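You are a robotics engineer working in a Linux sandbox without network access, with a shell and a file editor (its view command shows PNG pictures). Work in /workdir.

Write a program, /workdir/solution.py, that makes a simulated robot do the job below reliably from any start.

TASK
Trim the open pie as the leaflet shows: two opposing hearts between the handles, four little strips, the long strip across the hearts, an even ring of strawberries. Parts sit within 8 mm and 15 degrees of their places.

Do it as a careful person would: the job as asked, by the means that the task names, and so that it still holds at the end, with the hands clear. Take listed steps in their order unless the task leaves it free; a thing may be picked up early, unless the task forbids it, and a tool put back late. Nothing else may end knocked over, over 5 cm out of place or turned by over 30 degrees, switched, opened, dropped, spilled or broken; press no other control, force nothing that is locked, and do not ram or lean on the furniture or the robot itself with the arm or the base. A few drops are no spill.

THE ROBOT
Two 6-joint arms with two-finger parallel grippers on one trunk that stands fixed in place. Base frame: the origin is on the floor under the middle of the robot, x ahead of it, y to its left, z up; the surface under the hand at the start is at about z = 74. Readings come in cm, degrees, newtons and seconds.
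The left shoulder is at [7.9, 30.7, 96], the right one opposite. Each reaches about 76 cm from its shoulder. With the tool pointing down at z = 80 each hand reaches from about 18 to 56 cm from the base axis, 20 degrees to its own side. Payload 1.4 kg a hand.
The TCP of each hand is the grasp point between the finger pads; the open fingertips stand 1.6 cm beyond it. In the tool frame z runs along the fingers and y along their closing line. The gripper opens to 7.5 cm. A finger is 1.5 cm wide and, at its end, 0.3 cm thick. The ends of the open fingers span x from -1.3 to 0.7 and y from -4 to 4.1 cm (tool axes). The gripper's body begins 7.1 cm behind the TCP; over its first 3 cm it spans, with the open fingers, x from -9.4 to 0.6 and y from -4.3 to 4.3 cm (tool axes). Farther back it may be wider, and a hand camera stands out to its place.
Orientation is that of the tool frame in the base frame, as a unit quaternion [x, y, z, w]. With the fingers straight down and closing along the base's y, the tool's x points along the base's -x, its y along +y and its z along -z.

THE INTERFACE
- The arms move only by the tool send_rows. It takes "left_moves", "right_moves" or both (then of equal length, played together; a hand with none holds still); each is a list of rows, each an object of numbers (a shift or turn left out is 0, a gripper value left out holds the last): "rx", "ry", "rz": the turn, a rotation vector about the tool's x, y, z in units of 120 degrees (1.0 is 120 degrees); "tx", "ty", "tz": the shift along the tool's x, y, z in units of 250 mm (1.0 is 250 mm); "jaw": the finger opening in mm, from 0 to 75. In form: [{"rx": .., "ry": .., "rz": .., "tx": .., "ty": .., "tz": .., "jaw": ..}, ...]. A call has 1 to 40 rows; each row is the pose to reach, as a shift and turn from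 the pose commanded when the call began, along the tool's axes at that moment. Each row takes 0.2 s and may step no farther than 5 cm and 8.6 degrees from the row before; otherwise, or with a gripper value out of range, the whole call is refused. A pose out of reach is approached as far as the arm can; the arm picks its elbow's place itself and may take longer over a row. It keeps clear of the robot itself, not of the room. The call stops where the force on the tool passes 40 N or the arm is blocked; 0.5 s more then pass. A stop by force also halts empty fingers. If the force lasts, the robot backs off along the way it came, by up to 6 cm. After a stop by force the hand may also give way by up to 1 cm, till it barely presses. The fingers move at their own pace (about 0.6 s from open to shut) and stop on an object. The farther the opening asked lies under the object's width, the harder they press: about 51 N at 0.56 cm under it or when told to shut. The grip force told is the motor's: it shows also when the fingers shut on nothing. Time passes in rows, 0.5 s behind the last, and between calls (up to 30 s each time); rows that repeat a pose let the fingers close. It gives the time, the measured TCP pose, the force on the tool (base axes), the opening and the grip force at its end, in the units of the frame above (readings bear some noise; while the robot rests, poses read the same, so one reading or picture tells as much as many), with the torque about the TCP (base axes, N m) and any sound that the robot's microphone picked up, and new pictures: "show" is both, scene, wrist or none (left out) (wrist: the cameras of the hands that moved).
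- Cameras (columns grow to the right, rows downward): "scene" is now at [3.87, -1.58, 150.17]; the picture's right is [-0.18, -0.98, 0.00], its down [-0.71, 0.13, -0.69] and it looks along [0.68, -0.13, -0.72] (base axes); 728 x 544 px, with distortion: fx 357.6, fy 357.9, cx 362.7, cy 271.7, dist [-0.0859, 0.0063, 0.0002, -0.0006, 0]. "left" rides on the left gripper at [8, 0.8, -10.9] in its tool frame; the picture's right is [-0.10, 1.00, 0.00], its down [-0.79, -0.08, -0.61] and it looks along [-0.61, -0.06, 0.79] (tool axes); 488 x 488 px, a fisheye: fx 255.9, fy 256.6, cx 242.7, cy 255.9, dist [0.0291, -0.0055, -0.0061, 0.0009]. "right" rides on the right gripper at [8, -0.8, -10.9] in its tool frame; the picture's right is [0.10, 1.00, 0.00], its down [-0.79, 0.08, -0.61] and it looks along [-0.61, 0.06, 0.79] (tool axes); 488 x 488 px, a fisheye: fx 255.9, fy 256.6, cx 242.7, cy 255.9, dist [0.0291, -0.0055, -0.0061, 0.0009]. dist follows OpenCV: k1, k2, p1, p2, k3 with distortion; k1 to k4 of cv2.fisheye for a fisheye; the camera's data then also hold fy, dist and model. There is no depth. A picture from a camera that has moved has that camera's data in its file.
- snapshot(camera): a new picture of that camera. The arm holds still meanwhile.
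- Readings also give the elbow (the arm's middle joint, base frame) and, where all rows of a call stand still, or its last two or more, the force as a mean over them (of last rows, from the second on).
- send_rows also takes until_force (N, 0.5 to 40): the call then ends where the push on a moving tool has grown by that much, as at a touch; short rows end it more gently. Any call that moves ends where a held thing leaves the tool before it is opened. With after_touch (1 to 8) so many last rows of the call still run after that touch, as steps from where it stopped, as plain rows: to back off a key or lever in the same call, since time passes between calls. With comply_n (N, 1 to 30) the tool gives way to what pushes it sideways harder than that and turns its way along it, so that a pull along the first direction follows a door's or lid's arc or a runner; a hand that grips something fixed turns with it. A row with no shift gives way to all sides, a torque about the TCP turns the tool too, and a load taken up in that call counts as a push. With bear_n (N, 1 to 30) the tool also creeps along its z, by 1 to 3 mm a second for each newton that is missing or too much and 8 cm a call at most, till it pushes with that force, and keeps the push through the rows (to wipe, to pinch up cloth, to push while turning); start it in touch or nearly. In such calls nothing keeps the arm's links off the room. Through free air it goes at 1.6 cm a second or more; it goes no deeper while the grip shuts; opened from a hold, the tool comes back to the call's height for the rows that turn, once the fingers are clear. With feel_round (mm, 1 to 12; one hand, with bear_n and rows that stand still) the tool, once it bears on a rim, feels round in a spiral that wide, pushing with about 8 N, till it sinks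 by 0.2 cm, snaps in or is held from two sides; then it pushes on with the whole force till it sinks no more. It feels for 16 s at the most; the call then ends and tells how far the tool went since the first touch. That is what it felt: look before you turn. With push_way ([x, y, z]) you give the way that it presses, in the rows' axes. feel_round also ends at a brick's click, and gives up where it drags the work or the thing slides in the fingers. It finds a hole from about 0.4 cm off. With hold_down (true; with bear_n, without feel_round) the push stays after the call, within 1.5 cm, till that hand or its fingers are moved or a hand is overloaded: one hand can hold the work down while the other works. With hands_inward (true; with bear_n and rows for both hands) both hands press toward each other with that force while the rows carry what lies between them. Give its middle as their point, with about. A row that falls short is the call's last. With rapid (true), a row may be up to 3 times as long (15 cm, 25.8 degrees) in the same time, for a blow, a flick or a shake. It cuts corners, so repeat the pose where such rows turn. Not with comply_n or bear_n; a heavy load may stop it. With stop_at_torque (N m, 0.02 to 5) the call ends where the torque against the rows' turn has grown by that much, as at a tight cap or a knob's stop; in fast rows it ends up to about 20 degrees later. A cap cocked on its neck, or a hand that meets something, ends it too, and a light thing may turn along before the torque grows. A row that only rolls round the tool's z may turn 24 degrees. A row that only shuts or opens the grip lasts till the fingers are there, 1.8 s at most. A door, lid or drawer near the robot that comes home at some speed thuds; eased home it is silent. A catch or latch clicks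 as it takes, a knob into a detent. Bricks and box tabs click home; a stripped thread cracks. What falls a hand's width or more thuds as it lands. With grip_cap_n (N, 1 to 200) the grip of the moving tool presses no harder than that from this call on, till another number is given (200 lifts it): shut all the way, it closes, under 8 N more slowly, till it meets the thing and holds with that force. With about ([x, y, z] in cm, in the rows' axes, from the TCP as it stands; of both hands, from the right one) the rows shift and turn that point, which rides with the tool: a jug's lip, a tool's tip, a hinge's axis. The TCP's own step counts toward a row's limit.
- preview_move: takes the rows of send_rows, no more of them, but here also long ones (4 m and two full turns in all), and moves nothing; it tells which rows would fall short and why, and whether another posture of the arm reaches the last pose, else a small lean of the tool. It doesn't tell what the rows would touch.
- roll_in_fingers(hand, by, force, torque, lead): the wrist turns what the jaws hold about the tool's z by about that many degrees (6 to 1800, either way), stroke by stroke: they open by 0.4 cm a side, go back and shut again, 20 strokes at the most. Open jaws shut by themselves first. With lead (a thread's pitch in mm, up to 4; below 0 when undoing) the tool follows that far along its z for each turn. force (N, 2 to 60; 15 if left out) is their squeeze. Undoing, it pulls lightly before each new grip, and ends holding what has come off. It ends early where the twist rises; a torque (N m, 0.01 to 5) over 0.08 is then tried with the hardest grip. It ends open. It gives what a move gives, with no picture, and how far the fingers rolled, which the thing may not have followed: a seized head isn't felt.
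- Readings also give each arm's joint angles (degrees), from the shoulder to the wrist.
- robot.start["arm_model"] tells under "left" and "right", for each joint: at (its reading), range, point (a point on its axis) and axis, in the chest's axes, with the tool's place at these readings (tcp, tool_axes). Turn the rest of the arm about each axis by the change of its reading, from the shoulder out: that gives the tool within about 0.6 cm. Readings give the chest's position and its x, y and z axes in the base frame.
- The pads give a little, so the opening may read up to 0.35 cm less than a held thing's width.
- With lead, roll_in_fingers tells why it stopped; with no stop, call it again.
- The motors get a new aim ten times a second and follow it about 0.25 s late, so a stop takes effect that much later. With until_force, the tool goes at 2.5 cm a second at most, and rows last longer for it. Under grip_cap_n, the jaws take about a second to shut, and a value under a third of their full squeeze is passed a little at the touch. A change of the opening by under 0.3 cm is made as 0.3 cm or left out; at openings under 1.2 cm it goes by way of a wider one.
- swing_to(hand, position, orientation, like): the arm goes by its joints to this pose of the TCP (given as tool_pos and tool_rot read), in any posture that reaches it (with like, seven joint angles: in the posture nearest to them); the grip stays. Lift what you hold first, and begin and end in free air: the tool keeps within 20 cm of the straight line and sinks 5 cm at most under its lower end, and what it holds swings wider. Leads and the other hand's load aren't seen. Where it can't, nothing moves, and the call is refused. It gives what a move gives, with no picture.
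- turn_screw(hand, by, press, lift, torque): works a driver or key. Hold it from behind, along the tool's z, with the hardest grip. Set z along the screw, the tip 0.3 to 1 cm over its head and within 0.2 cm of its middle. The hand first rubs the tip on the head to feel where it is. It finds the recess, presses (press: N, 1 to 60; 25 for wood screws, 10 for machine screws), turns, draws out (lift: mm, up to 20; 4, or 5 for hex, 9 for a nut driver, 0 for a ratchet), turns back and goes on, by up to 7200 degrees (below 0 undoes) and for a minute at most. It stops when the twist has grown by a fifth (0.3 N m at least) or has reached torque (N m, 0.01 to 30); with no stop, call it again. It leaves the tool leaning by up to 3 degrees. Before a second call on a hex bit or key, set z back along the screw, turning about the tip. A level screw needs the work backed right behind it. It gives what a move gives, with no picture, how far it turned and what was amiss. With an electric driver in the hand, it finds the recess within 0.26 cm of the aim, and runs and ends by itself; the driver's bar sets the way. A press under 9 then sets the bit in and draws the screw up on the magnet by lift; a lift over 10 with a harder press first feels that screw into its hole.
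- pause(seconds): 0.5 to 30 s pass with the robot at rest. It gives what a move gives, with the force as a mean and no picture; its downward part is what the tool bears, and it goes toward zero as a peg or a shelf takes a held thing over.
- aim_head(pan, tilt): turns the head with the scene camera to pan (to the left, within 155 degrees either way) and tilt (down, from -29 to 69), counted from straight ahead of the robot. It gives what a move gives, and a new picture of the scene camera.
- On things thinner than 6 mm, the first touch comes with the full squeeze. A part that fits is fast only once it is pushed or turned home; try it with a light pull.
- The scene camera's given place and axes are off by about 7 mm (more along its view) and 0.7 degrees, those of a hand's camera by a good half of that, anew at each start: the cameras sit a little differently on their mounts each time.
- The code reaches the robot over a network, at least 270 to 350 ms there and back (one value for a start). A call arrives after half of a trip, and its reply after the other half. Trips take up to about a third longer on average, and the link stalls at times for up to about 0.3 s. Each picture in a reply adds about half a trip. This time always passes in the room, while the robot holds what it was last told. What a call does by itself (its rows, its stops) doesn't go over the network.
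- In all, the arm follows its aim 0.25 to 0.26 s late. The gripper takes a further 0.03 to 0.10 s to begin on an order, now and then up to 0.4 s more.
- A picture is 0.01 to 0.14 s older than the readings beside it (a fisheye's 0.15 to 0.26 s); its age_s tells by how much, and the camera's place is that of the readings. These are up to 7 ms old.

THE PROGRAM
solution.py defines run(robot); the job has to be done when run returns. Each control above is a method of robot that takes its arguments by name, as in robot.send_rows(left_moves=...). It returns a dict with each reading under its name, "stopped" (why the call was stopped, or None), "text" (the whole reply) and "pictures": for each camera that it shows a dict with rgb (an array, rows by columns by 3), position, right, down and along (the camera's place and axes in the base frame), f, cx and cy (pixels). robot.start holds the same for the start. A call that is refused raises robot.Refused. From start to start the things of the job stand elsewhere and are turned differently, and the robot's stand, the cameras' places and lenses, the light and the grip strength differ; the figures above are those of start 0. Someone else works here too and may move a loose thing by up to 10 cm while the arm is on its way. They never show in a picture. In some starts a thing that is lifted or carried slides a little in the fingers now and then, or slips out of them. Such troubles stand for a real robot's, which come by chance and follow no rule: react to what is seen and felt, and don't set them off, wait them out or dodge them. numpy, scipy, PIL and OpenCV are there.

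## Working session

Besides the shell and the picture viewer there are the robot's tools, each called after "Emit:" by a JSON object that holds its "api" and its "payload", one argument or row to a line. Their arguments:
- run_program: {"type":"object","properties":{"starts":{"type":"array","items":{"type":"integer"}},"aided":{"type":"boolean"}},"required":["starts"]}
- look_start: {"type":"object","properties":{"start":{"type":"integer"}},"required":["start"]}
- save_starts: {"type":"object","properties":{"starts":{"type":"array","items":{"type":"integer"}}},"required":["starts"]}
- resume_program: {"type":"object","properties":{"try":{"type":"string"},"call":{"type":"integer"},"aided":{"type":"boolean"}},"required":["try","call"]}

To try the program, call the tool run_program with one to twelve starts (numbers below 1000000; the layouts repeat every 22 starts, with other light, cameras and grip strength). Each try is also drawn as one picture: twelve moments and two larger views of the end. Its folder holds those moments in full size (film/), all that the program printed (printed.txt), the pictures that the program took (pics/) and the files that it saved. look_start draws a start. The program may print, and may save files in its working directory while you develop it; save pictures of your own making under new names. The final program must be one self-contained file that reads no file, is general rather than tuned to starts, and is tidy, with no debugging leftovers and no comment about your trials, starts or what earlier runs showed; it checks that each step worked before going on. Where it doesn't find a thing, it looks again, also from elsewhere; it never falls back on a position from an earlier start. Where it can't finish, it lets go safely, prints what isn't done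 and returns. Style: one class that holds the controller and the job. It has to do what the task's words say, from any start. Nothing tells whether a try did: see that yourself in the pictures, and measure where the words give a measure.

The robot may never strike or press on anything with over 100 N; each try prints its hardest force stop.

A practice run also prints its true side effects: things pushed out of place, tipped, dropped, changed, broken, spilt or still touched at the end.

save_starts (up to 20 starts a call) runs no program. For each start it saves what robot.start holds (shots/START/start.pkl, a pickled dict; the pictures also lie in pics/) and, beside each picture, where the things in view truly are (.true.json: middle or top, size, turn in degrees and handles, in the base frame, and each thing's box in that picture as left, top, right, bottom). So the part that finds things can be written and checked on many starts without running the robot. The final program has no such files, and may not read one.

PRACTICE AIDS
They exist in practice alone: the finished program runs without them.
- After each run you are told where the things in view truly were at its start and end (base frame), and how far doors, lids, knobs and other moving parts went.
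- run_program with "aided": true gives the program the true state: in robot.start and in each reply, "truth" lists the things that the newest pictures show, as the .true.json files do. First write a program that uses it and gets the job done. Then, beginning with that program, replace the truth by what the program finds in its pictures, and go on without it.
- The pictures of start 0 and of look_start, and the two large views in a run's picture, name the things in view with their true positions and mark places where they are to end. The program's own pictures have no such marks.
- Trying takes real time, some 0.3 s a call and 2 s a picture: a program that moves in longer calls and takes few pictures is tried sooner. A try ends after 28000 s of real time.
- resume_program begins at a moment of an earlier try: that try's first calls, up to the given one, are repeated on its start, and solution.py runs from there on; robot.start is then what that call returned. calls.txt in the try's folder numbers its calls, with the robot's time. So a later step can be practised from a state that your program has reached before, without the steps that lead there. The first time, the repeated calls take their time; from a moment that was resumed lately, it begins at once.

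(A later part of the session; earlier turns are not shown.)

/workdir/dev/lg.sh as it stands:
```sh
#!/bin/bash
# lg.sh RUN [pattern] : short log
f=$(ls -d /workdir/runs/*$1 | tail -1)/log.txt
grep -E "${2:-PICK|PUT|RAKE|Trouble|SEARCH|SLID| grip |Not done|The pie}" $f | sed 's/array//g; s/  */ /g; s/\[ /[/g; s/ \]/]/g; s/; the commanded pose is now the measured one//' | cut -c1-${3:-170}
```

Emit:
{"api": "run_program", "payload": {
  "starts": [219,400,401,402,403,404,405,406,407,408,409,410]
}}

```text
start 219: the program ran to its end; ended at 1070 s after 401 calls; force stops 0; side effects: none; picture: runs/060_start219/film.png
truly, at the start (base frame, cm): thick pastry heart middle [52.3, 35.3, 75.2], turned -77.0 degrees; thick pastry heart middle [58.2, 26.1, 75.2], turned 48.0 degrees; little pastry strip middle [43.3, 34.6, 75.2], turned 17.0 degrees; little pastry strip middle [45.0, 30.2, 75.2], turned 25.0 degrees; little pastry strip middle [46.7, 25.8, 75.2], turned 17.0 degrees; little pastry strip middle [48.4, 21.4, 75.2], turned 25.0 degrees; long pastry strip middle [53.5, 18.0, 75.2], turned 23.0 degrees; hulled strawberry middle [59.9, -58.0, 75.7], turned 63.0 degrees; hulled strawberry middle [43.0, -26.2, 75.7], turned -52.0 degrees; hulled strawberry middle [72.8, -27.4, 75.7], turned -90.0 degrees; hulled strawberry middle [67.9, -31.9, 75.7], turned -176.0 degrees; hulled strawberry middle [61.9, -41.6, 76.5], turned -154.0 degrees; hulled strawberry middle [42.3, -20.7, 75.7], turned -59.0 degrees; hulled strawberry middle [40.7, -32.0, 75.7], turned -134.0 degrees; hulled strawberry middle [55.1, -40.2, 76.5], turned 64.0 degrees; hulled strawberry middle [60.2, -47.9, 76.5], turned -58.0 degrees
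truly, at the end (base frame, cm): thick pastry heart middle [59.8, -2.0, 78.7], turned -89.0 degrees; thick pastry heart middle [60.0, -7.9, 78.7], turned 91.0 degrees; little pastry strip middle [55.0, -7.9, 78.7], turned -60.0 degrees; little pastry strip middle [55.0, -2.3, 78.7], turned -118.0 degrees; little pastry strip middle [64.7, -2.2, 78.7], turned -60.0 degrees; little pastry strip middle [64.7, -7.5, 78.7], turned 63.0 degrees; long pastry strip middle [59.9, -4.9, 79.5], turned -89.0 degrees; hulled strawberry middle [51.5, -8.0, 80.0], turned 95.0 degrees; hulled strawberry middle [68.8, -7.6, 80.0], turned -125.0 degrees; hulled strawberry middle [51.8, -2.6, 80.0], turned -103.0 degrees; hulled strawberry middle [54.3, 2.2, 80.0], turned 158.0 degrees; hulled strawberry middle [65.1, 2.5, 80.0], turned -151.0 degrees; hulled strawberry middle [60.2, -13.9, 80.0], turned 166.0 degrees; hulled strawberry middle [65.3, -12.1, 80.0], turned 152.0 degrees; hulled strawberry middle [68.1, -1.9, 80.0], turned 150.0 degrees; hulled strawberry middle [54.9, -12.2, 80.0], turned -12.0 degrees
Trouble: a little strip is not where it was
The pie is trimmed.
TRUE? own max miss 0.44 pie [59.56 -4.08] 91.6 home [60.5  -4.19 74.01]
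real 1218 s, cpu 43 s

start 400: the program ran to its end; ended at 1306 s after 491 calls; force stops 0; side effects: none; picture: runs/060_start400/film.png
truly, at the start (base frame, cm): thick pastry heart middle [63.2, 25.5, 75.2], turned -111.0 degrees; thick pastry heart middle [62.4, 15.6, 75.2], turned 71.0 degrees; little pastry strip middle [55.3, 29.9, 75.2], turned -17.0 degrees; little pastry strip middle [54.3, 25.3, 75.2], turned -9.0 degrees; little pastry strip middle [53.2, 20.7, 75.2], turned -17.0 degrees; little pastry strip middle [52.2, 16.1, 75.2], turned -9.0 degrees; long pastry strip middle [54.6, 10.5, 75.2], turned -11.0 degrees; hulled strawberry middle [51.2, -57.4, 76.5], turned 70.0 degrees; hulled strawberry middle [71.4, -38.2, 75.7], turned -154.0 degrees; hulled strawberry middle [43.8, -51.9, 75.2], turned -111.0 degrees; hulled strawberry middle [38.5, -65.3, 75.7], turned -141.0 degrees; hulled strawberry middle [58.8, -49.2, 76.5], turned -29.0 degrees; hulled strawberry middle [76.6, -40.5, 75.7], turned 167.0 degrees; hulled strawberry middle [43.9, -19.8, 75.7], turned 120.0 degrees; hulled strawberry middle [64.0, -64.2, 75.7], turned -142.0 degrees; hulled strawberry middle [36.9, -46.4, 75.7], turned 12.0 degrees
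truly, at the end (base frame, cm): thick pastry heart middle [60.2, -12.3, 78.7], turned -87.0 degrees; thick pastry heart middle [60.0, -18.1, 78.7], turned 91.0 degrees; little pastry strip middle [55.3, -12.5, 78.7], turned -119.0 degrees; little pastry strip middle [55.3, -18.0, 78.7], turned -61.0 degrees; little pastry strip middle [65.0, -12.5, 78.7], turned -60.0 degrees; little pastry strip middle [65.1, -17.9, 78.7], turned 62.0 degrees; long pastry strip middle [60.2, -15.3, 79.5], turned -90.0 degrees; hulled strawberry middle [60.3, -6.1, 80.0], turned 25.0 degrees; hulled strawberry middle [55.0, -22.2, 80.0], turned -94.0 degrees; hulled strawberry middle [51.4, -17.9, 80.0], turned -60.0 degrees; hulled strawberry middle [65.3, -7.7, 80.0], turned -6.0 degrees; hulled strawberry middle [60.1, -24.1, 80.0], turned 46.0 degrees; hulled strawberry middle [51.5, -12.5, 80.0], turned 162.0 degrees; hulled strawberry middle [68.9, -17.9, 80.0], turned 91.0 degrees; hulled strawberry middle [54.8, -8.0, 80.0], turned -156.0 degrees; hulled strawberry middle [65.7, -22.6, 80.0], turned -32.0 degrees
The pie is trimmed.
TRUE? own max miss 0.30 pie [ 60.26 -14.39] 90.3 home [ 61.12 -14.45  74.01]
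real 1472 s, cpu 46 s

start 401: the program ran to its end; ended at 1044 s after 386 calls; force stops 0; side effects: none; picture: runs/060_start401/film.png
truly, at the start (base frame, cm): thick pastry heart middle [48.6, 7.5, 75.2], turned 11.0 degrees; thick pastry heart middle [44.6, -1.0, 75.2], turned 46.0 degrees; little pastry strip middle [39.4, 11.7, 75.2], turned -13.0 degrees; little pastry strip middle [38.7, 7.1, 75.2], turned -5.0 degrees; little pastry strip middle [37.9, 2.4, 75.2], turned -13.0 degrees; little pastry strip middle [37.1, -2.2, 75.2], turned -5.0 degrees; long pastry strip middle [38.7, -9.3, 75.2], turned -13.0 degrees; hulled strawberry middle [55.0, -69.5, 76.5], turned -40.0 degrees; hulled strawberry middle [64.1, -60.5, 75.7], turned 109.0 degrees; hulled strawberry middle [26.5, -46.2, 75.7], turned -25.0 degrees; hulled strawberry middle [44.4, -78.7, 75.7], turned 143.0 degrees; hulled strawberry middle [64.6, -77.1, 75.7], turned -73.0 degrees; hulled strawberry middle [73.1, -50.6, 75.7], turned -103.0 degrees; hulled strawberry middle [24.9, -59.4, 75.7], turned 127.0 degrees; hulled strawberry middle [56.2, -60.9, 76.5], turned -114.0 degrees; hulled strawberry middle [37.7, -39.3, 75.7], turned 112.0 degrees
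truly, at the end (base frame, cm): thick pastry heart middle [56.0, -32.9, 78.7], turned 90.0 degrees; thick pastry heart middle [55.9, -27.2, 78.7], turned -91.0 degrees; little pastry strip middle [51.1, -32.6, 78.7], turned -61.0 degrees; little pastry strip middle [51.1, -27.2, 78.7], turned -119.0 degrees; little pastry strip middle [60.8, -32.8, 78.7], turned -119.0 degrees; little pastry strip middle [60.9, -27.4, 78.7], turned -61.0 degrees; long pastry strip middle [56.0, -30.1, 79.5], turned -90.0 degrees; hulled strawberry middle [55.7, -38.6, 80.0], turned 65.0 degrees; hulled strawberry middle [50.9, -37.1, 80.0], turned 166.0 degrees; hulled strawberry middle [61.5, -22.7, 80.0], turned 63.0 degrees; hulled strawberry middle [56.1, -21.0, 80.0], turned 127.0 degrees; hulled strawberry middle [47.9, -26.8, 80.0], turned 8.0 degrees; hulled strawberry middle [47.5, -32.8, 80.0], turned -76.0 degrees; hulled strawberry middle [61.4, -37.1, 80.0], turned -144.0 degrees; hulled strawberry middle [64.3, -27.2, 80.0], turned -69.0 degrees; hulled strawberry middle [50.7, -22.7, 80.0], turned 48.0 degrees
Trouble: the pie is not where it was
Trouble: the pie is not where it was
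Trouble: a berry is not where it was
The pie is trimmed.
TRUE? own max miss 0.53 pie [ 55.73 -29.52] 89.0 home None
real 1204 s, cpu 45 s

start 402: the program ran to its end; ended at 1108 s after 410 calls; force stops 0; side effects: none; picture: runs/060_start402/film.png
truly, at the start (base frame, cm): thick pastry heart middle [57.4, 37.6, 75.2], turned -157.0 degrees; thick pastry heart middle [58.3, 28.4, 75.2], turned -87.0 degrees; little pastry strip middle [50.6, 39.9, 75.2], turned -9.0 degrees; little pastry strip middle [50.2, 35.2, 75.2], turned -1.0 degrees; little pastry strip middle [48.2, 32.1, 75.2], turned 0.0 degrees; little pastry strip middle [49.4, 25.9, 75.2], turned -1.0 degrees; long pastry strip middle [52.6, 20.6, 75.2], turned -3.0 degrees; hulled strawberry middle [53.9, -52.8, 75.7], turned 118.0 degrees; hulled strawberry middle [30.2, -37.5, 75.7], turned 61.0 degrees; hulled strawberry middle [32.5, -18.3, 75.7], turned -9.0 degrees; hulled strawberry middle [52.4, -42.4, 76.5], turned 147.0 degrees; hulled strawberry middle [76.8, -32.5, 75.7], turned -138.0 degrees; hulled strawberry middle [77.5, -26.8, 75.7], turned -138.0 degrees; hulled strawberry middle [65.1, -27.6, 76.5], turned -54.0 degrees; hulled strawberry middle [39.9, -19.5, 75.7], turned -160.0 degrees; hulled strawberry middle [71.1, -36.5, 75.7], turned 151.0 degrees
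truly, at the end (base frame, cm): thick pastry heart middle [59.6, -8.0, 78.7], turned 92.0 degrees; thick pastry heart middle [59.6, -2.2, 78.7], turned -88.0 degrees; little pastry strip middle [64.4, -2.1, 78.7], turned -59.0 degrees; little pastry strip middle [54.6, -2.4, 78.7], turned -117.0 degrees; little pastry strip middle [54.8, -7.8, 78.7], turned 121.0 degrees; little pastry strip middle [64.4, -7.5, 78.7], turned 63.0 degrees; long pastry strip middle [59.6, -4.9, 79.5], turned -88.0 degrees; hulled strawberry middle [54.5, -12.3, 80.0], turned 180.0 degrees; hulled strawberry middle [59.8, -13.9, 80.0], turned 3.0 degrees; hulled strawberry middle [64.7, 2.2, 80.0], turned -79.0 degrees; hulled strawberry middle [68.4, -7.7, 80.0], turned 149.0 degrees; hulled strawberry middle [50.5, -2.4, 80.0], turned -149.0 degrees; hulled strawberry middle [51.3, -8.1, 80.0], turned -168.0 degrees; hulled strawberry middle [68.1, -1.9, 80.0], turned -67.0 degrees; hulled strawberry middle [65.0, -12.2, 80.0], turned 112.0 degrees; hulled strawberry middle [54.3, 2.0, 80.0], turned 123.0 degrees
The pie is trimmed.
TRUE? own max miss 0.57 pie [60.61 -4.78] 91.5 home [61.85 -4.82 74.  ]
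real 1236 s, cpu 43 s

start 403: the program ran to its end; ended at 1380 s after 515 calls; force stops 0; side effects: none; picture: runs/060_start403/film.png
truly, at the start (base frame, cm): thick pastry heart middle [57.1, 29.7, 75.2], turned -47.0 degrees; thick pastry heart middle [54.3, 22.6, 75.2], turned -88.0 degrees; little pastry strip middle [46.9, 34.4, 75.2], turned -10.0 degrees; little pastry strip middle [46.4, 29.7, 75.2], turned -2.0 degrees; little pastry strip middle [44.6, 25.4, 75.2], turned 141.0 degrees; little pastry strip middle [45.3, 20.4, 75.2], turned -2.0 degrees; long pastry strip middle [48.4, 15.0, 75.2], turned -4.0 degrees; hulled strawberry middle [67.3, -51.7, 75.7], turned 14.0 degrees; hulled strawberry middle [77.7, -37.9, 75.7], turned -135.0 degrees; hulled strawberry middle [32.0, -52.6, 75.7], turned 6.0 degrees; hulled strawberry middle [74.4, -29.2, 75.7], turned 15.0 degrees; hulled strawberry middle [41.2, -51.6, 75.7], turned -8.0 degrees; hulled strawberry middle [57.6, -61.3, 75.7], turned -56.0 degrees; hulled strawberry middle [58.5, -30.0, 76.5], turned 92.0 degrees; hulled strawberry middle [49.4, -49.9, 76.5], turned 47.0 degrees; hulled strawberry middle [54.1, -35.7, 76.5], turned -156.0 degrees
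truly, at the end (base frame, cm): thick pastry heart middle [42.8, -7.3, 78.7], turned -89.0 degrees; thick pastry heart middle [42.7, -12.9, 78.7], turned 91.0 degrees; little pastry strip middle [38.0, -12.8, 78.7], turned -61.0 degrees; little pastry strip middle [37.8, -7.3, 78.7], turned -119.0 degrees; little pastry strip middle [47.6, -12.8, 78.7], turned 61.0 degrees; little pastry strip middle [47.8, -7.3, 78.7], turned -61.0 degrees; long pastry strip middle [42.8, -10.2, 79.5], turned -90.0 degrees; hulled strawberry middle [37.8, -2.4, 80.0], turned 149.0 degrees; hulled strawberry middle [34.1, -12.9, 80.0], turned -178.0 degrees; hulled strawberry middle [42.9, -19.0, 80.0], turned -39.0 degrees; hulled strawberry middle [37.6, -17.2, 80.0], turned 74.0 degrees; hulled strawberry middle [48.4, -17.3, 80.0], turned -38.0 degrees; hulled strawberry middle [57.6, -61.3, 75.7], turned -56.0 degrees; hulled strawberry middle [51.3, -7.2, 80.0], turned 152.0 degrees; hulled strawberry middle [43.0, -0.8, 80.0], turned 152.0 degrees; hulled strawberry middle [48.0, -2.7, 80.0], turned -67.0 degrees
Trouble: a little strip is not where it was
Trouble: a berry slipped out of the fingers
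Trouble: the fingers did not get a berry properly
Trouble: the fingers did not get a berry properly
Traceback (most recent call last):
TRUE? own max miss 15.84 pie [ 43.24 -10.13] 90.2 home [ 61.56 -10.07  74.02]
real 1496 s, cpu 62 s

start 404: the program ran to its end; ended at 750 s after 280 calls; force stops 0; side effects: none; picture: runs/060_start404/film.png
truly, at the start (base frame, cm): thick pastry heart middle [43.6, 2.9, 75.2], turned -124.0 degrees; thick pastry heart middle [39.9, -4.7, 75.2], turned -108.0 degrees; little pastry strip middle [37.6, 9.9, 75.2], turned -103.0 degrees; little pastry strip middle [34.8, 4.7, 75.2], turned -22.0 degrees; little pastry strip middle [32.8, 0.4, 75.2], turned -30.0 degrees; little pastry strip middle [30.7, -3.8, 75.2], turned -22.0 degrees; long pastry strip middle [31.8, -9.9, 75.2], turned -24.0 degrees; hulled strawberry middle [34.7, -44.8, 75.7], turned 77.0 degrees; hulled strawberry middle [33.7, -80.7, 75.7], turned 85.0 degrees; hulled strawberry middle [55.4, -54.4, 76.5], turned -61.0 degrees; hulled strawberry middle [26.7, -59.6, 75.7], turned -106.0 degrees; hulled strawberry middle [28.2, -34.6, 75.7], turned 51.0 degrees; hulled strawberry middle [61.2, -58.7, 75.7], turned 133.0 degrees; hulled strawberry middle [53.7, -74.5, 76.5], turned -28.0 degrees; hulled strawberry middle [28.8, -66.3, 75.7], turned 120.0 degrees; hulled strawberry middle [39.2, -57.8, 76.5], turned -96.0 degrees
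truly, at the end (base frame, cm): thick pastry heart middle [51.0, -37.9, 78.7], turned 90.0 degrees; thick pastry heart middle [51.0, -32.2, 78.7], turned -90.0 degrees; little pastry strip middle [46.1, -37.8, 78.7], turned -59.0 degrees; little pastry strip middle [46.1, -32.2, 78.7], turned -119.0 degrees; little pastry strip middle [55.8, -37.7, 78.7], turned -118.0 degrees; little pastry strip middle [55.8, -32.2, 78.7], turned -60.0 degrees; long pastry strip middle [51.0, -35.1, 79.5], turned -90.0 degrees; hulled strawberry middle [59.5, -37.8, 80.0], turned 62.0 degrees; hulled strawberry middle [46.0, -27.8, 80.0], turned 115.0 degrees; hulled strawberry middle [59.7, -32.3, 80.0], turned -16.0 degrees; hulled strawberry middle [56.3, -42.4, 80.0], turned -122.0 degrees; hulled strawberry middle [51.1, -25.8, 80.0], turned -158.0 degrees; hulled strawberry middle [45.7, -42.1, 80.0], turned 176.0 degrees; hulled strawberry middle [42.7, -37.6, 80.0], turned 30.0 degrees; hulled strawberry middle [51.0, -44.2, 80.0], turned 74.0 degrees; hulled strawberry middle [56.1, -27.5, 80.0], turned 40.0 degrees
The pie is trimmed.
TRUE? own max miss 0.35 pie [ 50.79 -34.81] 89.8 home None
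real 843 s, cpu 37 s

start 405: the program ran to its end; ended at 1331 s after 491 calls; force stops 0; side effects: none; picture: runs/060_start405/film.png
truly, at the start (base frame, cm): thick pastry heart middle [62.0, 24.7, 75.2], turned -44.0 degrees; thick pastry heart middle [60.8, 15.6, 75.2], turned -79.0 degrees; little pastry strip middle [51.5, 25.9, 75.2], turned -1.0 degrees; little pastry strip middle [51.8, 21.3, 75.2], turned 7.0 degrees; little pastry strip middle [52.1, 16.6, 75.2], turned -1.0 degrees; little pastry strip middle [52.4, 11.9, 75.2], turned 7.0 degrees; long pastry strip middle [56.3, 7.1, 75.2], turned 5.0 degrees; hulled strawberry middle [51.6, -46.4, 76.5], turned -52.0 degrees; hulled strawberry middle [40.9, -40.5, 75.7], turned -170.0 degrees; hulled strawberry middle [38.1, -20.7, 75.7], turned 27.0 degrees; hulled strawberry middle [71.2, -55.3, 75.7], turned 48.0 degrees; hulled strawberry middle [79.3, -40.0, 75.7], turned -17.0 degrees; hulled strawberry middle [40.9, -29.6, 75.7], turned -18.0 degrees; hulled strawberry middle [61.3, -56.4, 76.5], turned -58.0 degrees; hulled strawberry middle [37.6, -58.4, 75.7], turned -76.0 degrees; hulled strawberry middle [43.5, -51.6, 75.2], turned -84.0 degrees
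truly, at the end (base frame, cm): thick pastry heart middle [60.0, -12.3, 78.7], turned -87.0 degrees; thick pastry heart middle [59.8, -18.0, 78.7], turned 90.0 degrees; little pastry strip middle [55.0, -12.4, 78.7], turned 62.0 degrees; little pastry strip middle [55.0, -17.8, 78.7], turned -60.0 degrees; little pastry strip middle [64.7, -12.2, 78.7], turned -61.0 degrees; little pastry strip middle [65.0, -17.8, 78.7], turned 61.0 degrees; long pastry strip middle [59.9, -15.1, 79.5], turned -89.0 degrees; hulled strawberry middle [65.1, -7.7, 80.0], turned 23.0 degrees; hulled strawberry middle [68.7, -17.7, 80.0], turned -170.0 degrees; hulled strawberry middle [68.5, -11.9, 80.0], turned 59.0 degrees; hulled strawberry middle [51.6, -18.0, 80.0], turned 35.0 degrees; hulled strawberry middle [51.2, -12.4, 80.0], turned -27.0 degrees; hulled strawberry middle [65.4, -22.2, 80.0], turned -92.0 degrees; hulled strawberry middle [54.8, -22.4, 80.0], turned 3.0 degrees; hulled strawberry middle [60.1, -24.0, 80.0], turned -105.0 degrees; hulled strawberry middle [54.5, -8.0, 80.0], turned 151.0 degrees
Trouble: stopped in row 6 (right hand): the arm was blocked (hand on something outside); the commanded pose is
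The pie is trimmed.
TRUE? own max miss 0.29 pie [ 60.44 -13.36] 90.9 home [ 61.57 -13.48  74.01]
real 1468 s, cpu 46 s

start 406: the program ran to its end; ended at 1599 s after 642 calls; force stops 0; side effects: none; picture: runs/060_start406/film.png
truly, at the start (base frame, cm): thick pastry heart middle [55.4, 30.2, 75.2], turned -78.0 degrees; thick pastry heart middle [58.4, 22.4, 75.2], turned -62.0 degrees; little pastry strip middle [44.6, 30.6, 75.2], turned -54.0 degrees; little pastry strip middle [46.2, 25.2, 75.2], turned -75.0 degrees; little pastry strip middle [49.7, 20.8, 75.2], turned 16.0 degrees; little pastry strip middle [51.4, 16.3, 75.2], turned 24.0 degrees; long pastry strip middle [56.5, 12.9, 75.2], turned 22.0 degrees; hulled strawberry middle [75.5, -51.5, 75.7], turned 89.0 degrees; hulled strawberry middle [59.7, -60.2, 75.7], turned -48.0 degrees; hulled strawberry middle [78.3, -35.3, 75.7], turned 171.0 degrees; hulled strawberry middle [44.2, -39.7, 75.7], turned 23.0 degrees; hulled strawberry middle [43.9, -47.0, 75.7], turned 147.0 degrees; hulled strawberry middle [49.8, -6.4, 75.7], turned 87.0 degrees; hulled strawberry middle [65.5, -32.2, 76.5], turned 72.0 degrees; hulled strawberry middle [39.3, -21.3, 75.7], turned 168.0 degrees; hulled strawberry middle [46.7, -14.3, 75.7], turned 18.0 degrees
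truly, at the end (base frame, cm): thick pastry heart middle [64.2, -13.6, 78.7], turned 86.0 degrees; thick pastry heart middle [64.7, -7.7, 78.7], turned -94.0 degrees; little pastry strip middle [59.4, -12.9, 78.7], turned -66.0 degrees; little pastry strip middle [60.1, -7.6, 78.7], turned -124.0 degrees; little pastry strip middle [69.0, -13.7, 78.7], turned 56.0 degrees; little pastry strip middle [69.6, -8.5, 78.7], turned -66.0 degrees; long pastry strip middle [64.3, -10.5, 79.5], turned -95.0 degrees; hulled strawberry middle [55.9, -12.7, 80.0], turned 130.0 degrees; hulled strawberry middle [59.9, -3.0, 80.0], turned -52.0 degrees; hulled strawberry middle [56.3, -7.1, 80.0], turned 150.0 degrees; hulled strawberry middle [72.9, -14.3, 80.0], turned -27.0 degrees; hulled strawberry middle [70.4, -3.9, 80.0], turned 172.0 degrees; hulled strawberry middle [65.3, -1.6, 80.0], turned 39.0 degrees; hulled strawberry middle [63.7, -19.6, 80.0], turned 127.0 degrees; hulled strawberry middle [69.3, -18.4, 80.0], turned 73.0 degrees; hulled strawberry middle [73.4, -8.7, 80.0], turned 12.0 degrees
Trouble: stopped in row 8 (left hand): the arm was blocked (hand on something outside); the commanded pose is 
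Trouble: the fingers did not get a long strip properly
The pie is trimmed.
TRUE? own max miss 0.23 pie [65.24 -9.17] 85.2 home [66.62 -8.64 74.01]
real 1740 s, cpu 50 s

start 407: the program ran to its end; ended at 1409 s after 529 calls; force stops 0; side effects: none; picture: runs/060_start407/film.png
truly, at the start (base frame, cm): thick pastry heart middle [54.9, 36.0, 75.2], turned -93.0 degrees; thick pastry heart middle [55.7, 27.7, 75.2], turned -77.0 degrees; little pastry strip middle [46.1, 37.7, 75.2], turned 1.0 degrees; little pastry strip middle [46.5, 33.1, 75.2], turned 9.0 degrees; little pastry strip middle [46.9, 28.4, 75.2], turned 1.0 degrees; little pastry strip middle [47.3, 23.7, 75.2], turned 9.0 degrees; long pastry strip middle [51.4, 19.0, 75.2], turned 7.0 degrees; hulled strawberry middle [39.1, -42.9, 75.7], turned -18.0 degrees; hulled strawberry middle [77.0, -25.7, 75.7], turned -34.0 degrees; hulled strawberry middle [54.9, -35.2, 76.5], turned 167.0 degrees; hulled strawberry middle [69.7, -52.0, 75.2], turned 163.0 degrees; hulled strawberry middle [66.8, -32.5, 76.5], turned 36.0 degrees; hulled strawberry middle [55.5, -25.5, 76.5], turned -131.0 degrees; hulled strawberry middle [47.0, -40.6, 75.7], turned 65.0 degrees; hulled strawberry middle [78.6, -32.0, 75.7], turned 24.0 degrees; hulled strawberry middle [59.1, -53.1, 75.7], turned 180.0 degrees
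truly, at the end (base frame, cm): thick pastry heart middle [65.0, -2.1, 78.7], turned -89.0 degrees; thick pastry heart middle [64.9, -7.8, 78.7], turned 92.0 degrees; little pastry strip middle [60.3, -2.4, 78.7], turned -118.0 degrees; little pastry strip middle [60.1, -7.8, 78.7], turned -59.0 degrees; little pastry strip middle [70.0, -2.0, 78.7], turned 121.0 degrees; little pastry strip middle [70.0, -7.4, 78.7], turned 62.0 degrees; long pastry strip middle [65.0, -5.2, 79.5], turned -89.0 degrees; hulled strawberry middle [65.1, -13.9, 80.0], turned -92.0 degrees; hulled strawberry middle [59.5, 2.2, 80.0], turned -62.0 degrees; hulled strawberry middle [73.6, -1.6, 80.0], turned -133.0 degrees; hulled strawberry middle [56.5, -2.2, 80.0], turned -102.0 degrees; hulled strawberry middle [60.1, -12.2, 80.0], turned 67.0 degrees; hulled strawberry middle [73.9, -7.5, 80.0], turned -145.0 degrees; hulled strawberry middle [70.3, 2.5, 80.0], turned 81.0 degrees; hulled strawberry middle [56.1, -8.2, 80.0], turned 11.0 degrees; hulled strawberry middle [64.8, 4.5, 80.0], turned -103.0 degrees
The pie is trimmed.
TRUE? own max miss 0.56 pie [66.21 -4.63] 91.1 home [67.07 -5.06 74.02]
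real 1607 s, cpu 53 s

start 408: the program ran to its end; ended at 1225 s after 470 calls; force stops 0; side effects: none; picture: runs/060_start408/film.png
truly, at the start (base frame, cm): thick pastry heart middle [52.5, 33.5, 75.2], turned -122.0 degrees; thick pastry heart middle [49.1, 25.9, 75.2], turned -106.0 degrees; little pastry strip middle [48.1, 40.2, 75.2], turned -60.0 degrees; little pastry strip middle [43.7, 35.1, 75.2], turned -20.0 degrees; little pastry strip middle [41.8, 30.8, 75.2], turned -28.0 degrees; little pastry strip middle [39.9, 26.5, 75.2], turned -20.0 degrees; long pastry strip middle [41.1, 20.5, 75.2], turned -22.0 degrees; hulled strawberry middle [68.9, -47.6, 76.5], turned 151.0 degrees; hulled strawberry middle [65.9, -56.5, 75.2], turned -165.0 degrees; hulled strawberry middle [39.8, -19.0, 75.7], turned -18.0 degrees; hulled strawberry middle [67.4, -25.0, 75.7], turned -125.0 degrees; hulled strawberry middle [58.7, -28.5, 76.5], turned 166.0 degrees; hulled strawberry middle [35.2, -51.1, 75.7], turned 21.0 degrees; hulled strawberry middle [64.3, -43.5, 76.5], turned -96.0 degrees; hulled strawberry middle [49.4, -53.6, 75.2], turned -82.0 degrees; hulled strawberry middle [44.1, -46.4, 75.7], turned -2.0 degrees
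truly, at the end (base frame, cm): thick pastry heart middle [59.3, -7.9, 78.7], turned 89.0 degrees; thick pastry heart middle [59.5, -2.1, 78.7], turned -90.0 degrees; little pastry strip middle [54.6, -7.6, 78.7], turned -60.0 degrees; little pastry strip middle [54.6, -2.2, 78.7], turned -119.0 degrees; little pastry strip middle [64.1, -7.7, 78.7], turned -119.0 degrees; little pastry strip middle [64.3, -2.2, 78.7], turned -62.0 degrees; long pastry strip middle [59.4, -5.0, 79.5], turned -90.0 degrees; hulled strawberry middle [54.3, -11.9, 80.0], turned -150.0 degrees; hulled strawberry middle [50.8, -2.0, 80.0], turned 40.0 degrees; hulled strawberry middle [64.9, 2.2, 80.0], turned -106.0 degrees; hulled strawberry middle [54.2, 2.0, 80.0], turned -66.0 degrees; hulled strawberry middle [68.0, -7.6, 80.0], turned -150.0 degrees; hulled strawberry middle [59.8, 4.0, 80.0], turned 65.0 degrees; hulled strawberry middle [59.4, -13.9, 80.0], turned -22.0 degrees; hulled strawberry middle [50.8, -7.6, 80.0], turned -120.0 degrees; hulled strawberry middle [64.6, -12.4, 80.0], turned -63.0 degrees
The pie is trimmed.
TRUE? own max miss 0.39 pie [60.23 -4.19] 89.7 home [61.71 -4.48 74.03]
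real 1409 s, cpu 47 s

start 409: the program ran to its end; ended at 1207 s after 441 calls; force stops 0; side effects: none; picture: runs/060_start409/film.png
truly, at the start (base frame, cm): thick pastry heart middle [57.5, 39.9, 75.2], turned -94.0 degrees; thick pastry heart middle [58.1, 31.5, 75.2], turned -78.0 degrees; little pastry strip middle [48.7, 41.8, 75.2], turned 0.0 degrees; little pastry strip middle [49.0, 37.1, 75.2], turned 8.0 degrees; little pastry strip middle [49.3, 32.4, 75.2], turned 0.0 degrees; little pastry strip middle [49.7, 27.7, 75.2], turned 8.0 degrees; long pastry strip middle [53.6, 22.9, 75.2], turned 6.0 degrees; hulled strawberry middle [34.3, -21.3, 75.7], turned 87.0 degrees; hulled strawberry middle [65.0, -53.4, 75.7], turned 149.0 degrees; hulled strawberry middle [60.0, -41.8, 76.5], turned -128.0 degrees; hulled strawberry middle [40.7, -38.0, 75.7], turned -84.0 degrees; hulled strawberry middle [45.9, 4.7, 75.7], turned -76.0 degrees; hulled strawberry middle [47.3, -30.0, 75.7], turned 91.0 degrees; hulled strawberry middle [72.5, -25.8, 76.5], turned 141.0 degrees; hulled strawberry middle [67.6, -32.8, 76.5], turned 159.0 degrees; hulled strawberry middle [47.6, -3.3, 75.7], turned -52.0 degrees
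truly, at the end (base frame, cm): thick pastry heart middle [65.0, 3.1, 78.7], turned -89.0 degrees; thick pastry heart middle [65.0, -2.8, 78.7], turned 91.0 degrees; little pastry strip middle [60.2, 2.8, 78.7], turned -118.0 degrees; little pastry strip middle [60.3, -2.8, 78.7], turned -60.0 degrees; little pastry strip middle [69.7, 2.8, 78.7], turned -60.0 degrees; little pastry strip middle [69.8, -2.6, 78.7], turned 62.0 degrees; long pastry strip middle [64.9, 0.1, 79.5], turned -90.0 degrees; hulled strawberry middle [70.5, -7.0, 80.0], turned 13.0 degrees; hulled strawberry middle [56.6, -2.9, 80.0], turned 165.0 degrees; hulled strawberry middle [70.2, 7.5, 80.0], turned -113.0 degrees; hulled strawberry middle [65.2, -8.7, 80.0], turned -23.0 degrees; hulled strawberry middle [73.7, 2.8, 80.0], turned -150.0 degrees; hulled strawberry middle [59.7, 7.5, 80.0], turned -118.0 degrees; hulled strawberry middle [56.5, 2.7, 80.0], turned 124.0 degrees; hulled strawberry middle [59.9, -7.1, 80.0], turned -169.0 degrees; hulled strawberry middle [73.5, -2.6, 80.0], turned -52.0 degrees
Trouble: a berry is not where it was
The pie is trimmed.
TRUE? own max miss 0.26 pie [65.99 -0.27] 90.6 home [66.96 -0.43 74.01]
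real 1355 s, cpu 47 s

start 410: the program ran to its end; ended at 1377 s after 522 calls; force stops 0; side effects: none; picture: runs/060_start410/film.png
truly, at the start (base frame, cm): thick pastry heart middle [61.3, 34.9, 75.2], turned -97.0 degrees; thick pastry heart middle [61.5, 26.5, 75.2], turned -81.0 degrees; little pastry strip middle [52.6, 37.2, 75.2], turned -3.0 degrees; little pastry strip middle [52.7, 32.5, 75.2], turned 5.0 degrees; little pastry strip middle [51.7, 26.9, 75.2], turned -19.0 degrees; little pastry strip middle [52.9, 23.1, 75.2], turned 5.0 degrees; long pastry strip middle [56.6, 18.2, 75.2], turned 3.0 degrees; hulled strawberry middle [43.7, -39.0, 75.2], turned -156.0 degrees; hulled strawberry middle [43.0, 10.6, 75.7], turned -75.0 degrees; hulled strawberry middle [62.1, -46.2, 76.5], turned -81.0 degrees; hulled strawberry middle [74.2, -24.6, 75.7], turned 72.0 degrees; hulled strawberry middle [51.5, -44.7, 76.5], turned 15.0 degrees; hulled strawberry middle [34.2, -21.7, 75.7], turned 151.0 degrees; hulled strawberry middle [69.5, -44.3, 75.7], turned 72.0 degrees; hulled strawberry middle [42.0, -24.9, 75.7], turned 76.0 degrees; hulled strawberry middle [39.2, -45.5, 75.7], turned -37.0 degrees
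truly, at the end (base frame, cm): thick pastry heart middle [59.9, -7.8, 78.7], turned 91.0 degrees; thick pastry heart middle [59.9, -2.3, 78.7], turned -88.0 degrees; little pastry strip middle [55.2, -7.7, 78.7], turned 119.0 degrees; little pastry strip middle [55.0, -2.4, 78.7], turned -118.0 degrees; little pastry strip middle [64.7, -2.3, 78.7], turned -61.0 degrees; little pastry strip middle [64.8, -7.7, 78.7], turned 62.0 degrees; long pastry strip middle [59.8, -5.1, 79.5], turned -90.0 degrees; hulled strawberry middle [51.6, -2.2, 80.0], turned -118.0 degrees; hulled strawberry middle [65.1, 2.3, 80.0], turned -165.0 degrees; hulled strawberry middle [60.0, -14.0, 80.0], turned -8.0 degrees; hulled strawberry middle [54.6, -12.3, 80.0], turned 146.0 degrees; hulled strawberry middle [68.4, -7.5, 80.0], turned 73.0 degrees; hulled strawberry middle [65.3, -12.2, 80.0], turned 106.0 degrees; hulled strawberry middle [54.7, 2.0, 80.0], turned 56.0 degrees; hulled strawberry middle [68.5, -2.1, 80.0], turned 30.0 degrees; hulled strawberry middle [60.0, 4.0, 80.0], turned 7.0 degrees
The pie is trimmed.
TRUE? own max miss 0.28 pie [60.25 -5.22] 89.5 home [61.25 -5.46 74.02]
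real 1554 s, cpu 54 s
```

```bash
cd /workdir; grep -a -A12 Traceback runs/060_start403/log.txt | tail -8; bash dev/lg.sh 060_start403 | tail -42
```

```text
    worked, left = self.attempt(self.work), self.open_places(LAST_LEEWAY)
                   ~~~~~~~~~~~~^^^^^^^^^^^
  File "solution.py", line 1442, in attempt
    step(*arguments, **options)
    ~~~~^^^^^^^^^^^^^^^^^^^^^^^
  File "solution.py", line 1685, in work
    self.trim()
    ~~~~~~~~~^^
266 700.9 PICK berry12 right cost 1.4 at [58.96 -30.06 76.48] to [51.93 -7.29 80.] tilt 18/18 slant -0.00 w 2.79 jaw 3.5 q [1. 61. 48. 53. 2. -2.]
272 714.2 grip True w2.79 300/0 272/18 (272/13)
280 733.8 PUT berry12 seen [51.8 -7.3 80.] yaw 60 off [-0.13 -0. -0.] miss 15 0.12 0 
280 733.8 PICK berry9 right cost 1.0 at [41.71 -51.79 75.65] to [48.68 -17.35 80.] tilt 2/2 slant 0.00 w 2.79 jaw 3.5 q [-33. 56. 60. 66. 2. 10.]
288 753.2 grip True w2.79 292/1 268/21 (268/22)
296 773.2 PUT berry9 seen [48.73 -17.4 80.] yaw -75 off [0.05 -0.05 -0.] miss 13 0.06 0 
296 773.2 PICK berry7 right cost 1.7 at [54.55 -35.78 76.47] to [48.66 -2.8 80.] tilt 9/10 slant -0.01 w 2.79 jaw 3.5 q [-6. 60. 49. 62. 1. -8.]
304 791.2 grip True w2.79 296/0 272/13 (272/15)
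310 808.1 PUT berry7 seen [48.55 -2.87 80.01] yaw 90 off [-0.11 -0.07 0.01] miss 16 0.13 0 
310 808.1 PICK berry14 right cost 1.2 at [32.42 -52.65 75.63] to [43.4 -19.09 80.] tilt 14/14 slant 0.00 w 2.79 jaw 3.5 q [-41. 54. 68. 72. 2. 1.]
319 829.1 grip True w2.79 300/0 272/3 (272/15)
325 846.1 PUT berry14 seen [43.31 -18.94 80.] yaw -90 off [-0.09 0.15 -0.] miss 12 0.18 0 
325 846.1 PICK berry15 right cost 1.4 at [49.86 -50.06 76.48] to [43.37 -1.1 80.] tilt 6/6 slant 0.01 w 2.79 jaw 3.5 q [-22. 61. 47. 68. -2. -40.]
331 861.4 grip True w2.79 292/0 268/30 (268/29)
337 879.0 PUT berry15 seen [43.55 -0.92 80.01] yaw 120 off [0.17 0.18 0.01] miss 7 0.25 0 
337 879.0 PICK berry10 right cost 5.7 at [74.98 -29.36 75.68] to [38.11 -17.39 80.] tilt 50/50 slant 0.01 w 2.78 jaw 3.5 q [1. 77. 29. 24. 3. -1.]
352 908.9 grip True w2.78 296/0 272/8 (272/5) 352/0 288/1 264/23 (264/23)
358 925.7 PUT berry10 seen [38.16 -17.34 79.99] yaw 60 off [0.05 0.05 -0.01] miss 11 0.08 0 
358 925.7 PICK berry11 right cost 12.9 at [67.8 -51.85 75.72] to [38.09 -2.82 80.] tilt 58/58 slant 0.32 w 2.76 jaw 3.4 q [-9. 81. 20. 46. 52. 70.]
367 948.8 grip True w2.76 292/0 268/23 (268/12)
374 968.5 PUT berry11 seen [38.17 -2.58 79.98] yaw 62 off [0.09 0.24 -0.02] miss 8 0.26 0 
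374 968.5 RAKE berry13 [78.24 -38.04 75.7] r 72.7 [-4.97 0.55 -0.]
382 994.6 RAKED [75.05 -38.01 75.7] r 69.5 
382 994.6 RAKE berry13 [75.05 -38.01 75.7] r 69.5 [-4.97 0.58 -0.]
389 1013.5 RAKED [71.6 -37.55 75.7] r 66.0 
389 1013.5 PICK berry13 right cost 4.1 at [71.6 -37.55 75.7] to [34.83 -12.89 80.] tilt 42/42 slant -0.00 w 2.79 jaw 3.5 q [-7. 76. 27. 35. -3. -7.]
400 1035.4 grip True w2.79 300/5 272/14 (272/4) 352/0 292/7 264/13 (264/16)
407 1054.4 PUT berry13 seen [34.69 -12.96 79.97] yaw -45 off [-0.14 -0.07 -0.03] miss 10 0.16 0 
410 1070.5 SEARCH
412 1079.1 SEARCH berry16
426 1134.1 PICK berry16 left cost 4.7 at [43.05 14.73 74.65] lying to [38. 12. 75.21] tilt 8/8 slant 0.13 w 3.62 jaw 4.5 q [-29. 39. 93. 43. -1. 86.]
435 1162.5 grip True w3.62 384/25 356/24 (356/22)
Trouble: a berry slipped out of the fingers
439 1169.3 SEARCH berry16
453 1225.8 PICK berry16 left cost 4.3 at [42.62 14.16 75.66] lying to [34.5 22.5 75.95] tilt 50/32 slant 0.01 w 2.79 jaw 3.5 q [-10. 35. 111. 8. 44. 50.]
475 1270.0 grip False w2.79 292/0 264/1 (264/0) 344/1 292/1 264/1 (264/1) 344/1 284/0 252/1 (252/1) 344/0 272/0 244/1 (244/0)
Trouble: the fingers did not get a berry properly
477 1273.9 SEARCH berry16
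491 1330.3 PICK berry16 left cost 6.2 at [42.55 14.08 75.66] lying to [31. 19. 75.95] tilt 46/36 slant 0.01 w 2.79 jaw 3.5 q [-12. 34. 110. 11. 39. 49.]
513 1375.5 grip False w2.79 292/2 264/1 (264/1) 344/0 292/0 264/1 (264/1) 344/1 284/0 252/0 (252/0) 344/2 272/1 244/0 (244/1)
Trouble: the fingers did not get a berry properly
515 1380.0 SEARCH berry16
```

```bash
cd /workdir && grep -a -B7 -A8 "pie is not where" runs/060_start401/log.txt | sed 's/  */ /g' | cut -c1-200
```

```text
143 401.9 PICK long_strip6 right cost 4.3 at [38.74 -8.55 75.22] to [ 55.67 -29.5 79.5 ] tilt 6/6 slant -0.01 w 1.10 jaw 1.8 q [30. 44. 80. 55. 7. 42.]
144 406.2 look right pick 0.1s cam [-0.08 0.06 0.05 -0.05 0.16 0.03] seen 6 pie
145 409.0 look right pick 0.1s cam [ 0.01 0.03 -0.03 -0.02 0.15 0.04] seen 5 pie
146 411.3 settled [-0.03 0.01 -0.1 ]
155 423.7 grip True w1.10 135/0 107/7 (107/10) 177/1 125/2 99/34 (99/40)
156 426.4 look right pick 0.1s cam [-0. -0.05 -0.01 0.06 -0.06 -0.07] seen 6 pie held True [-0.02 -0.04 -0.01 0.34 0.9 0.54]
157 431.3 look right put 0.2s cam [ 0.06 -0. 0.07 -0.14 -0.02 0.1 ] seen 1 -pie held False [0. 0. 0. 0. 0. 0.]
Trouble: the pie is not where it was
158 437.4 look right put 0.2s cam [ 0.01 0.03 -0.01 -0.2 0.05 0.02] seen 4 pie +pie held True [-0.03 -0.02 -0.02 0.32 0.62 0.25]
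159 440.3 look right put 0.1s cam [-0.01 -0.04 -0.01 0.03 0.03 0.02] seen 4 pie held True [-0.11 -0.05 -0.03 0.51 1.29 0.5 ]
160 442.5 settled [-0.12 -0.04 -0.02]
160 442.5 letgo 0.99 3.3
162 446.6 look right put 0.1s cam [ 0.02 -0.01 -0.03 0.03 0.06 0.1 ] seen 5 pie
162 446.6 PUT long_strip6 seen [ 34.33 -22.99 74.39] yaw 16 off [-0.17 0.01 -0.01] 
162 446.6 PICK long_strip6 right cost 5.7 at [ 34.33 -22.99 74.39] to [ 55.69 -29.51 79.5 ] tilt 9/10 slant -0.00 w 1.10 jaw 1.8 q [ 13. 28. 112. 34. 2. -5.]
163 449.2 look right pick 0.1s cam [-0.01 0.02 -0. -0.08 -0.03 -0.06] seen 4 pie
164 452.0 look right pick 0.1s cam [ 0.01 -0.01 -0. -0.01 -0.14 -0.05] seen 3 pie
165 454.2 settled [-0.01 -0.16 -0.03]
170 461.1 grip True w1.10 138/1 109/9 (109/7)
171 463.8 look right pick 0.1s cam [ 0.02 -0.03 -0.01 0.1 0.24 0.09] seen 4 pie held True [ 0.03 -0.01 -0.01 -0.01 0.75 0.18]
172 468.8 look right put 0.1s cam [-0.07 -0.01 0.13 -0.15 -0.16 -0.15] seen 1 -pie held False [0. 0. 0. 0. 0. 0.]
Trouble: the pie is not where it was
173 473.6 look right put 0.1s cam [-0.06 0.02 -0.09 0.17 -0.17 -0.11] seen 4 pie +pie held True [ 0.01 -0.03 -0.01 -0.24 0.76 0.49]
174 476.4 look right put 0.1s cam [-0. -0.01 0.01 -0.05 -0.09 -0.1 ] seen 4 held True [ 0.01 0.02 -0.02 0.02 0.66 0.12]
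175 478.6 settled [-0.01 0.14 -0.02]
175 478.6 letgo 1.09 1.3
177 482.7 look right put 0.1s cam [ 0. 0. -0.03 0.04 0.04 0.13] seen 4 pie
177 482.7 PUT long_strip6 seen [ 34.44 -22.89 74.39] yaw 16 off [-0.06 0.11 -0.01] 
177 482.7 PICK long_strip6 right cost 6.6 at [ 34.44 -22.89 74.39] to [ 55.69 -29.5 79.5 ] tilt 5/6 slant -0.00 w 1.10 jaw 1.8 q [ 13. 31. 106. 40. 2. -4.]
178 485.2 look right pick 0.1s cam [ 0.02 -0.01 0.02 -0.04 0.06 0.07] seen 4 pie
```

```bash
cd /workdir && grep -a -n -e "berry16" -e "berry8" runs/060_start403/log.txt | sed 's/  */ /g' | cut -c1-190 | head -50; sed -n 1,40p runs/060_start403/log.txt | sed 's/  */ /g' | cut -c1-220
```

```text
1: 3 4.1 look scene 1.4s cam [ 0.19 0.59 1.26 0.65 -0.48 0.42] seen 16 pie +pie +heart0 +heart1 +little_strip2 +little_strip3 +little_strip4 +little_strip5 +long_strip6 +berry7 +berry8 +berr
23: 19 80.8 berry8 [ 48.65 -34.94 76.5 ] yaw 0 None 
31: 19 80.8 berry16 LOST
33: 19 80.8 SEARCH berry16
44: 27 108.9 look right 0.5s cam [-0.06 -0.01 -0.09 -0.11 -0.24 -0.21] seen 2 pie +berry16
99:108 322.4 look left put 0.2s cam [-0.09 0.07 -0.12 -0.3 0.25 0.34] seen 3 pie -berry16 held True [ 0.01 -0. 0.04 0.19 -1.67 0.04]
105:114 335.3 SEARCH berry16
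107:117 346.5 look scene 0.1s cam [ 0.02 -0.03 0.01 -0.02 -0.01 0.01] seen 17 pie +berry16
150:178 490.4 look left pick 0.2s cam [ 0. -0.02 -0.03 0.17 -0.09 -0.03] seen 6 pie -berry16 held True [-0.11 0.01 -0.02 0.1 1.38 0.12]
157:183 503.7 SEARCH berry16
159:186 514.8 look scene 0.1s cam [-0.04 0.1 -0.02 0.04 0.02 -0.02] seen 17 pie +berry16
171:199 545.7 look left pick 0.2s cam [ 0.03 -0.01 -0.01 0.05 0.03 0.07] seen 5 -berry16 held True [0.02 0.01 0.03 0.03 2.93 0.14]
178:204 560.6 SEARCH berry16
180:207 571.8 look scene 0.1s cam [-0.05 0.04 0.03 0.02 0.03 -0.02] seen 17 pie +berry16
206:252 661.5 PICK berry8 right cost 0.8 at [ 48.45 -35.12 76.47] to [ 51.95 -12.85 80. ] tilt 14/14 slant -0.00 w 2.79 jaw 3.5 q [-6. 43. 82. 41. 4. 6.]
217:266 700.9 PUT berry8 seen [ 51.98 -12.78 80.01] yaw -15 off [0.03 0.07 0.01] miss 14 0.08 0 
327:411 1075.3 look left 0.4s cam [ 0.01 0.02 0. -0.1 0.08 -0.22] seen 14 pie -berry16
329:412 1079.1 SEARCH berry16
343:426 1134.1 look right 0.6s cam [-0.06 0.03 -0.04 -0.04 -0.1 -0.09] seen 17 pie +berry16
344:426 1134.1 PICK berry16 left cost 4.7 at [43.05 14.73 74.65] lying to [38. 12. 75.21] tilt 8/8 slant 0.13 w 3.62 jaw 4.5 q [-29. 39. 93. 43. -1. 86.]
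352:439 1169.3 SEARCH berry16
366:453 1225.8 look right put 0.6s cam [-0.03 0.05 0. -0.19 0.02 -0.09] seen 17 pie +berry16
367:453 1225.8 PICK berry16 left cost 4.3 at [42.62 14.16 75.66] lying to [34.5 22.5 75.95] tilt 50/32 slant 0.01 w 2.79 jaw 3.5 q [-10. 35. 111. 8. 44. 50.]
374:477 1273.9 SEARCH berry16
388:491 1330.3 look right pick 0.6s cam [-0.06 0.05 -0.02 -0.16 -0.1 -0.07] seen 17 pie +berry16
389:491 1330.3 PICK berry16 left cost 6.2 at [42.55 14.08 75.66] lying to [31. 19. 75.95] tilt 46/36 slant 0.01 w 2.79 jaw 3.5 q [-12. 34. 110. 11. 39. 49.]
396:515 1380.0 SEARCH berry16
432:515 1380.0 berry8 [ 51.93 -12.82 79.94] yaw -15 14 0.15 0
440:515 1380.0 berry16 LOST [42.55 14.08 75.66] yaw 108 lying None 
 3 4.1 look scene 1.4s cam [ 0.19 0.59 1.26 0.65 -0.48 0.42] seen 16 pie +pie +heart0 +heart1 +little_strip2 +little_strip3 +little_strip4 +little_strip5 +long_strip6 +berry7 +berry8 +berry9 +berry10 +berry11 +berry12 +b
 5 18.4 look left 0.2s cam [ 0.02 -0.12 1.05 -1.96 -0.32 2.32] seen 7 pie
 6 24.2 look left 0.1s cam [-0.1 0.2 0.24 0.28 -0.31 -0.54] seen 7 
 7 30.2 look left 0.1s cam [ 0.03 0. 0.08 -0.46 -0.09 -0.1 ] seen 6 
 8 34.6 look left 0.1s cam [ 0. -0.06 0.03 0.1 0.06 -0.19] seen 7 pie
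 9 37.6 look left 0.1s cam [-0.04 0.05 -0. -0.18 -0.01 -0.01] seen 7 pie
 12 51.4 look right 0.2s cam [-0.32 0.22 0.79 0.76 -0.72 3. ] seen 6 pie
 13 57.5 look right 0.2s cam [ 0.19 0.12 0.15 -1.37 -0.57 0.34] seen 3 pie
 14 62.9 look right 0.1s cam [-0.06 -0.1 -0.09 0.22 0.07 -0.22] seen 3 
 15 67.5 look right 0.1s cam [-0.07 0.04 0.1 -0.26 -0.27 -0.11] seen 4 pie
 16 71.6 look right 0.2s cam [ 0.14 -0.01 -0.12 0.36 0.1 0.3 ] seen 3 
 19 80.8 look scene 0.2s cam [ 0.03 0.04 0.02 0.03 -0.02 0.01] seen 16 pie
 19 80.8 SURVEYED [61.82 -9.99 74. ] 89.7 False 
 19 80.8 pie [61.82 -9.99 74. ] yaw 90 None 
 19 80.8 heart0 [55.25 22.74 75.2 ] yaw -89 None 
 19 80.8 heart1 [58.02 29.78 75.2 ] yaw -47 None 
 19 80.8 little_strip2 [47.88 34.55 75.2 ] yaw 170 None 
 19 80.8 little_strip3 [46.33 20.51 75.2 ] yaw -3 None 
 19 80.8 little_strip4 [45.57 25.55 75.22] yaw 141 None 
 19 80.8 little_strip5 [47.35 29.87 75.21] yaw -2 None 
 19 80.8 long_strip6 [49.33 15.13 75.2 ] yaw 175 None 
 19 80.8 berry7 [ 54.75 -35.66 76.48] yaw -0 None 
 19 80.8 berry8 [ 48.65 -34.94 76.5 ] yaw 0 None 
 19 80.8 berry9 [ 41.86 -51.58 75.67] yaw 0 None 
 19 80.8 berry10 [ 75.13 -29.29 75.72] yaw 0 None 
 19 80.8 berry11 [ 67.91 -51.7 75.73] yaw -0 None 
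 19 80.8 berry12 [ 59.17 -29.96 76.46] yaw 0 None 
 19 80.8 berry13 [ 78.34 -37.95 75.71] yaw 0 None 
 19 80.8 berry14 [ 32.57 -52.41 75.69] yaw -0 None 
 19 80.8 berry15 [ 50.02 -49.91 76.5 ] yaw -0 None 
 19 80.8 berry16 LOST
 19 80.8 MOVE PIE way_to_work
 19 80.8 SEARCH berry16
 20 85.3 look scene 0.2s cam [ 0.02 0.05 0.01 0.03 -0.01 0.01] seen 16 pie
 20 85.3 SURVEYED [ 61.82 -10. 74. ] 89.7 False 
 21 87.2 look scene 0.2s cam [ 0.03 0.21 -0.16 -0.06 -0.12 -0.03] seen 16 pie
 21 87.2 SURVEYED [ 61.74 -10.02 74. ] 89.8 False 
 22 89.5 look scene 0.2s cam [ 0.35 0.04 0.03 0.11 0.1 -0.14] seen 16 pie
 22 89.5 SURVEYED [ 61.57 -10.04 74.01] 89.9 False 
 23 93.8 look right 0.1s cam [-0.02 0.16 0.05 -0.46 0.07 0.05] seen 8 
```

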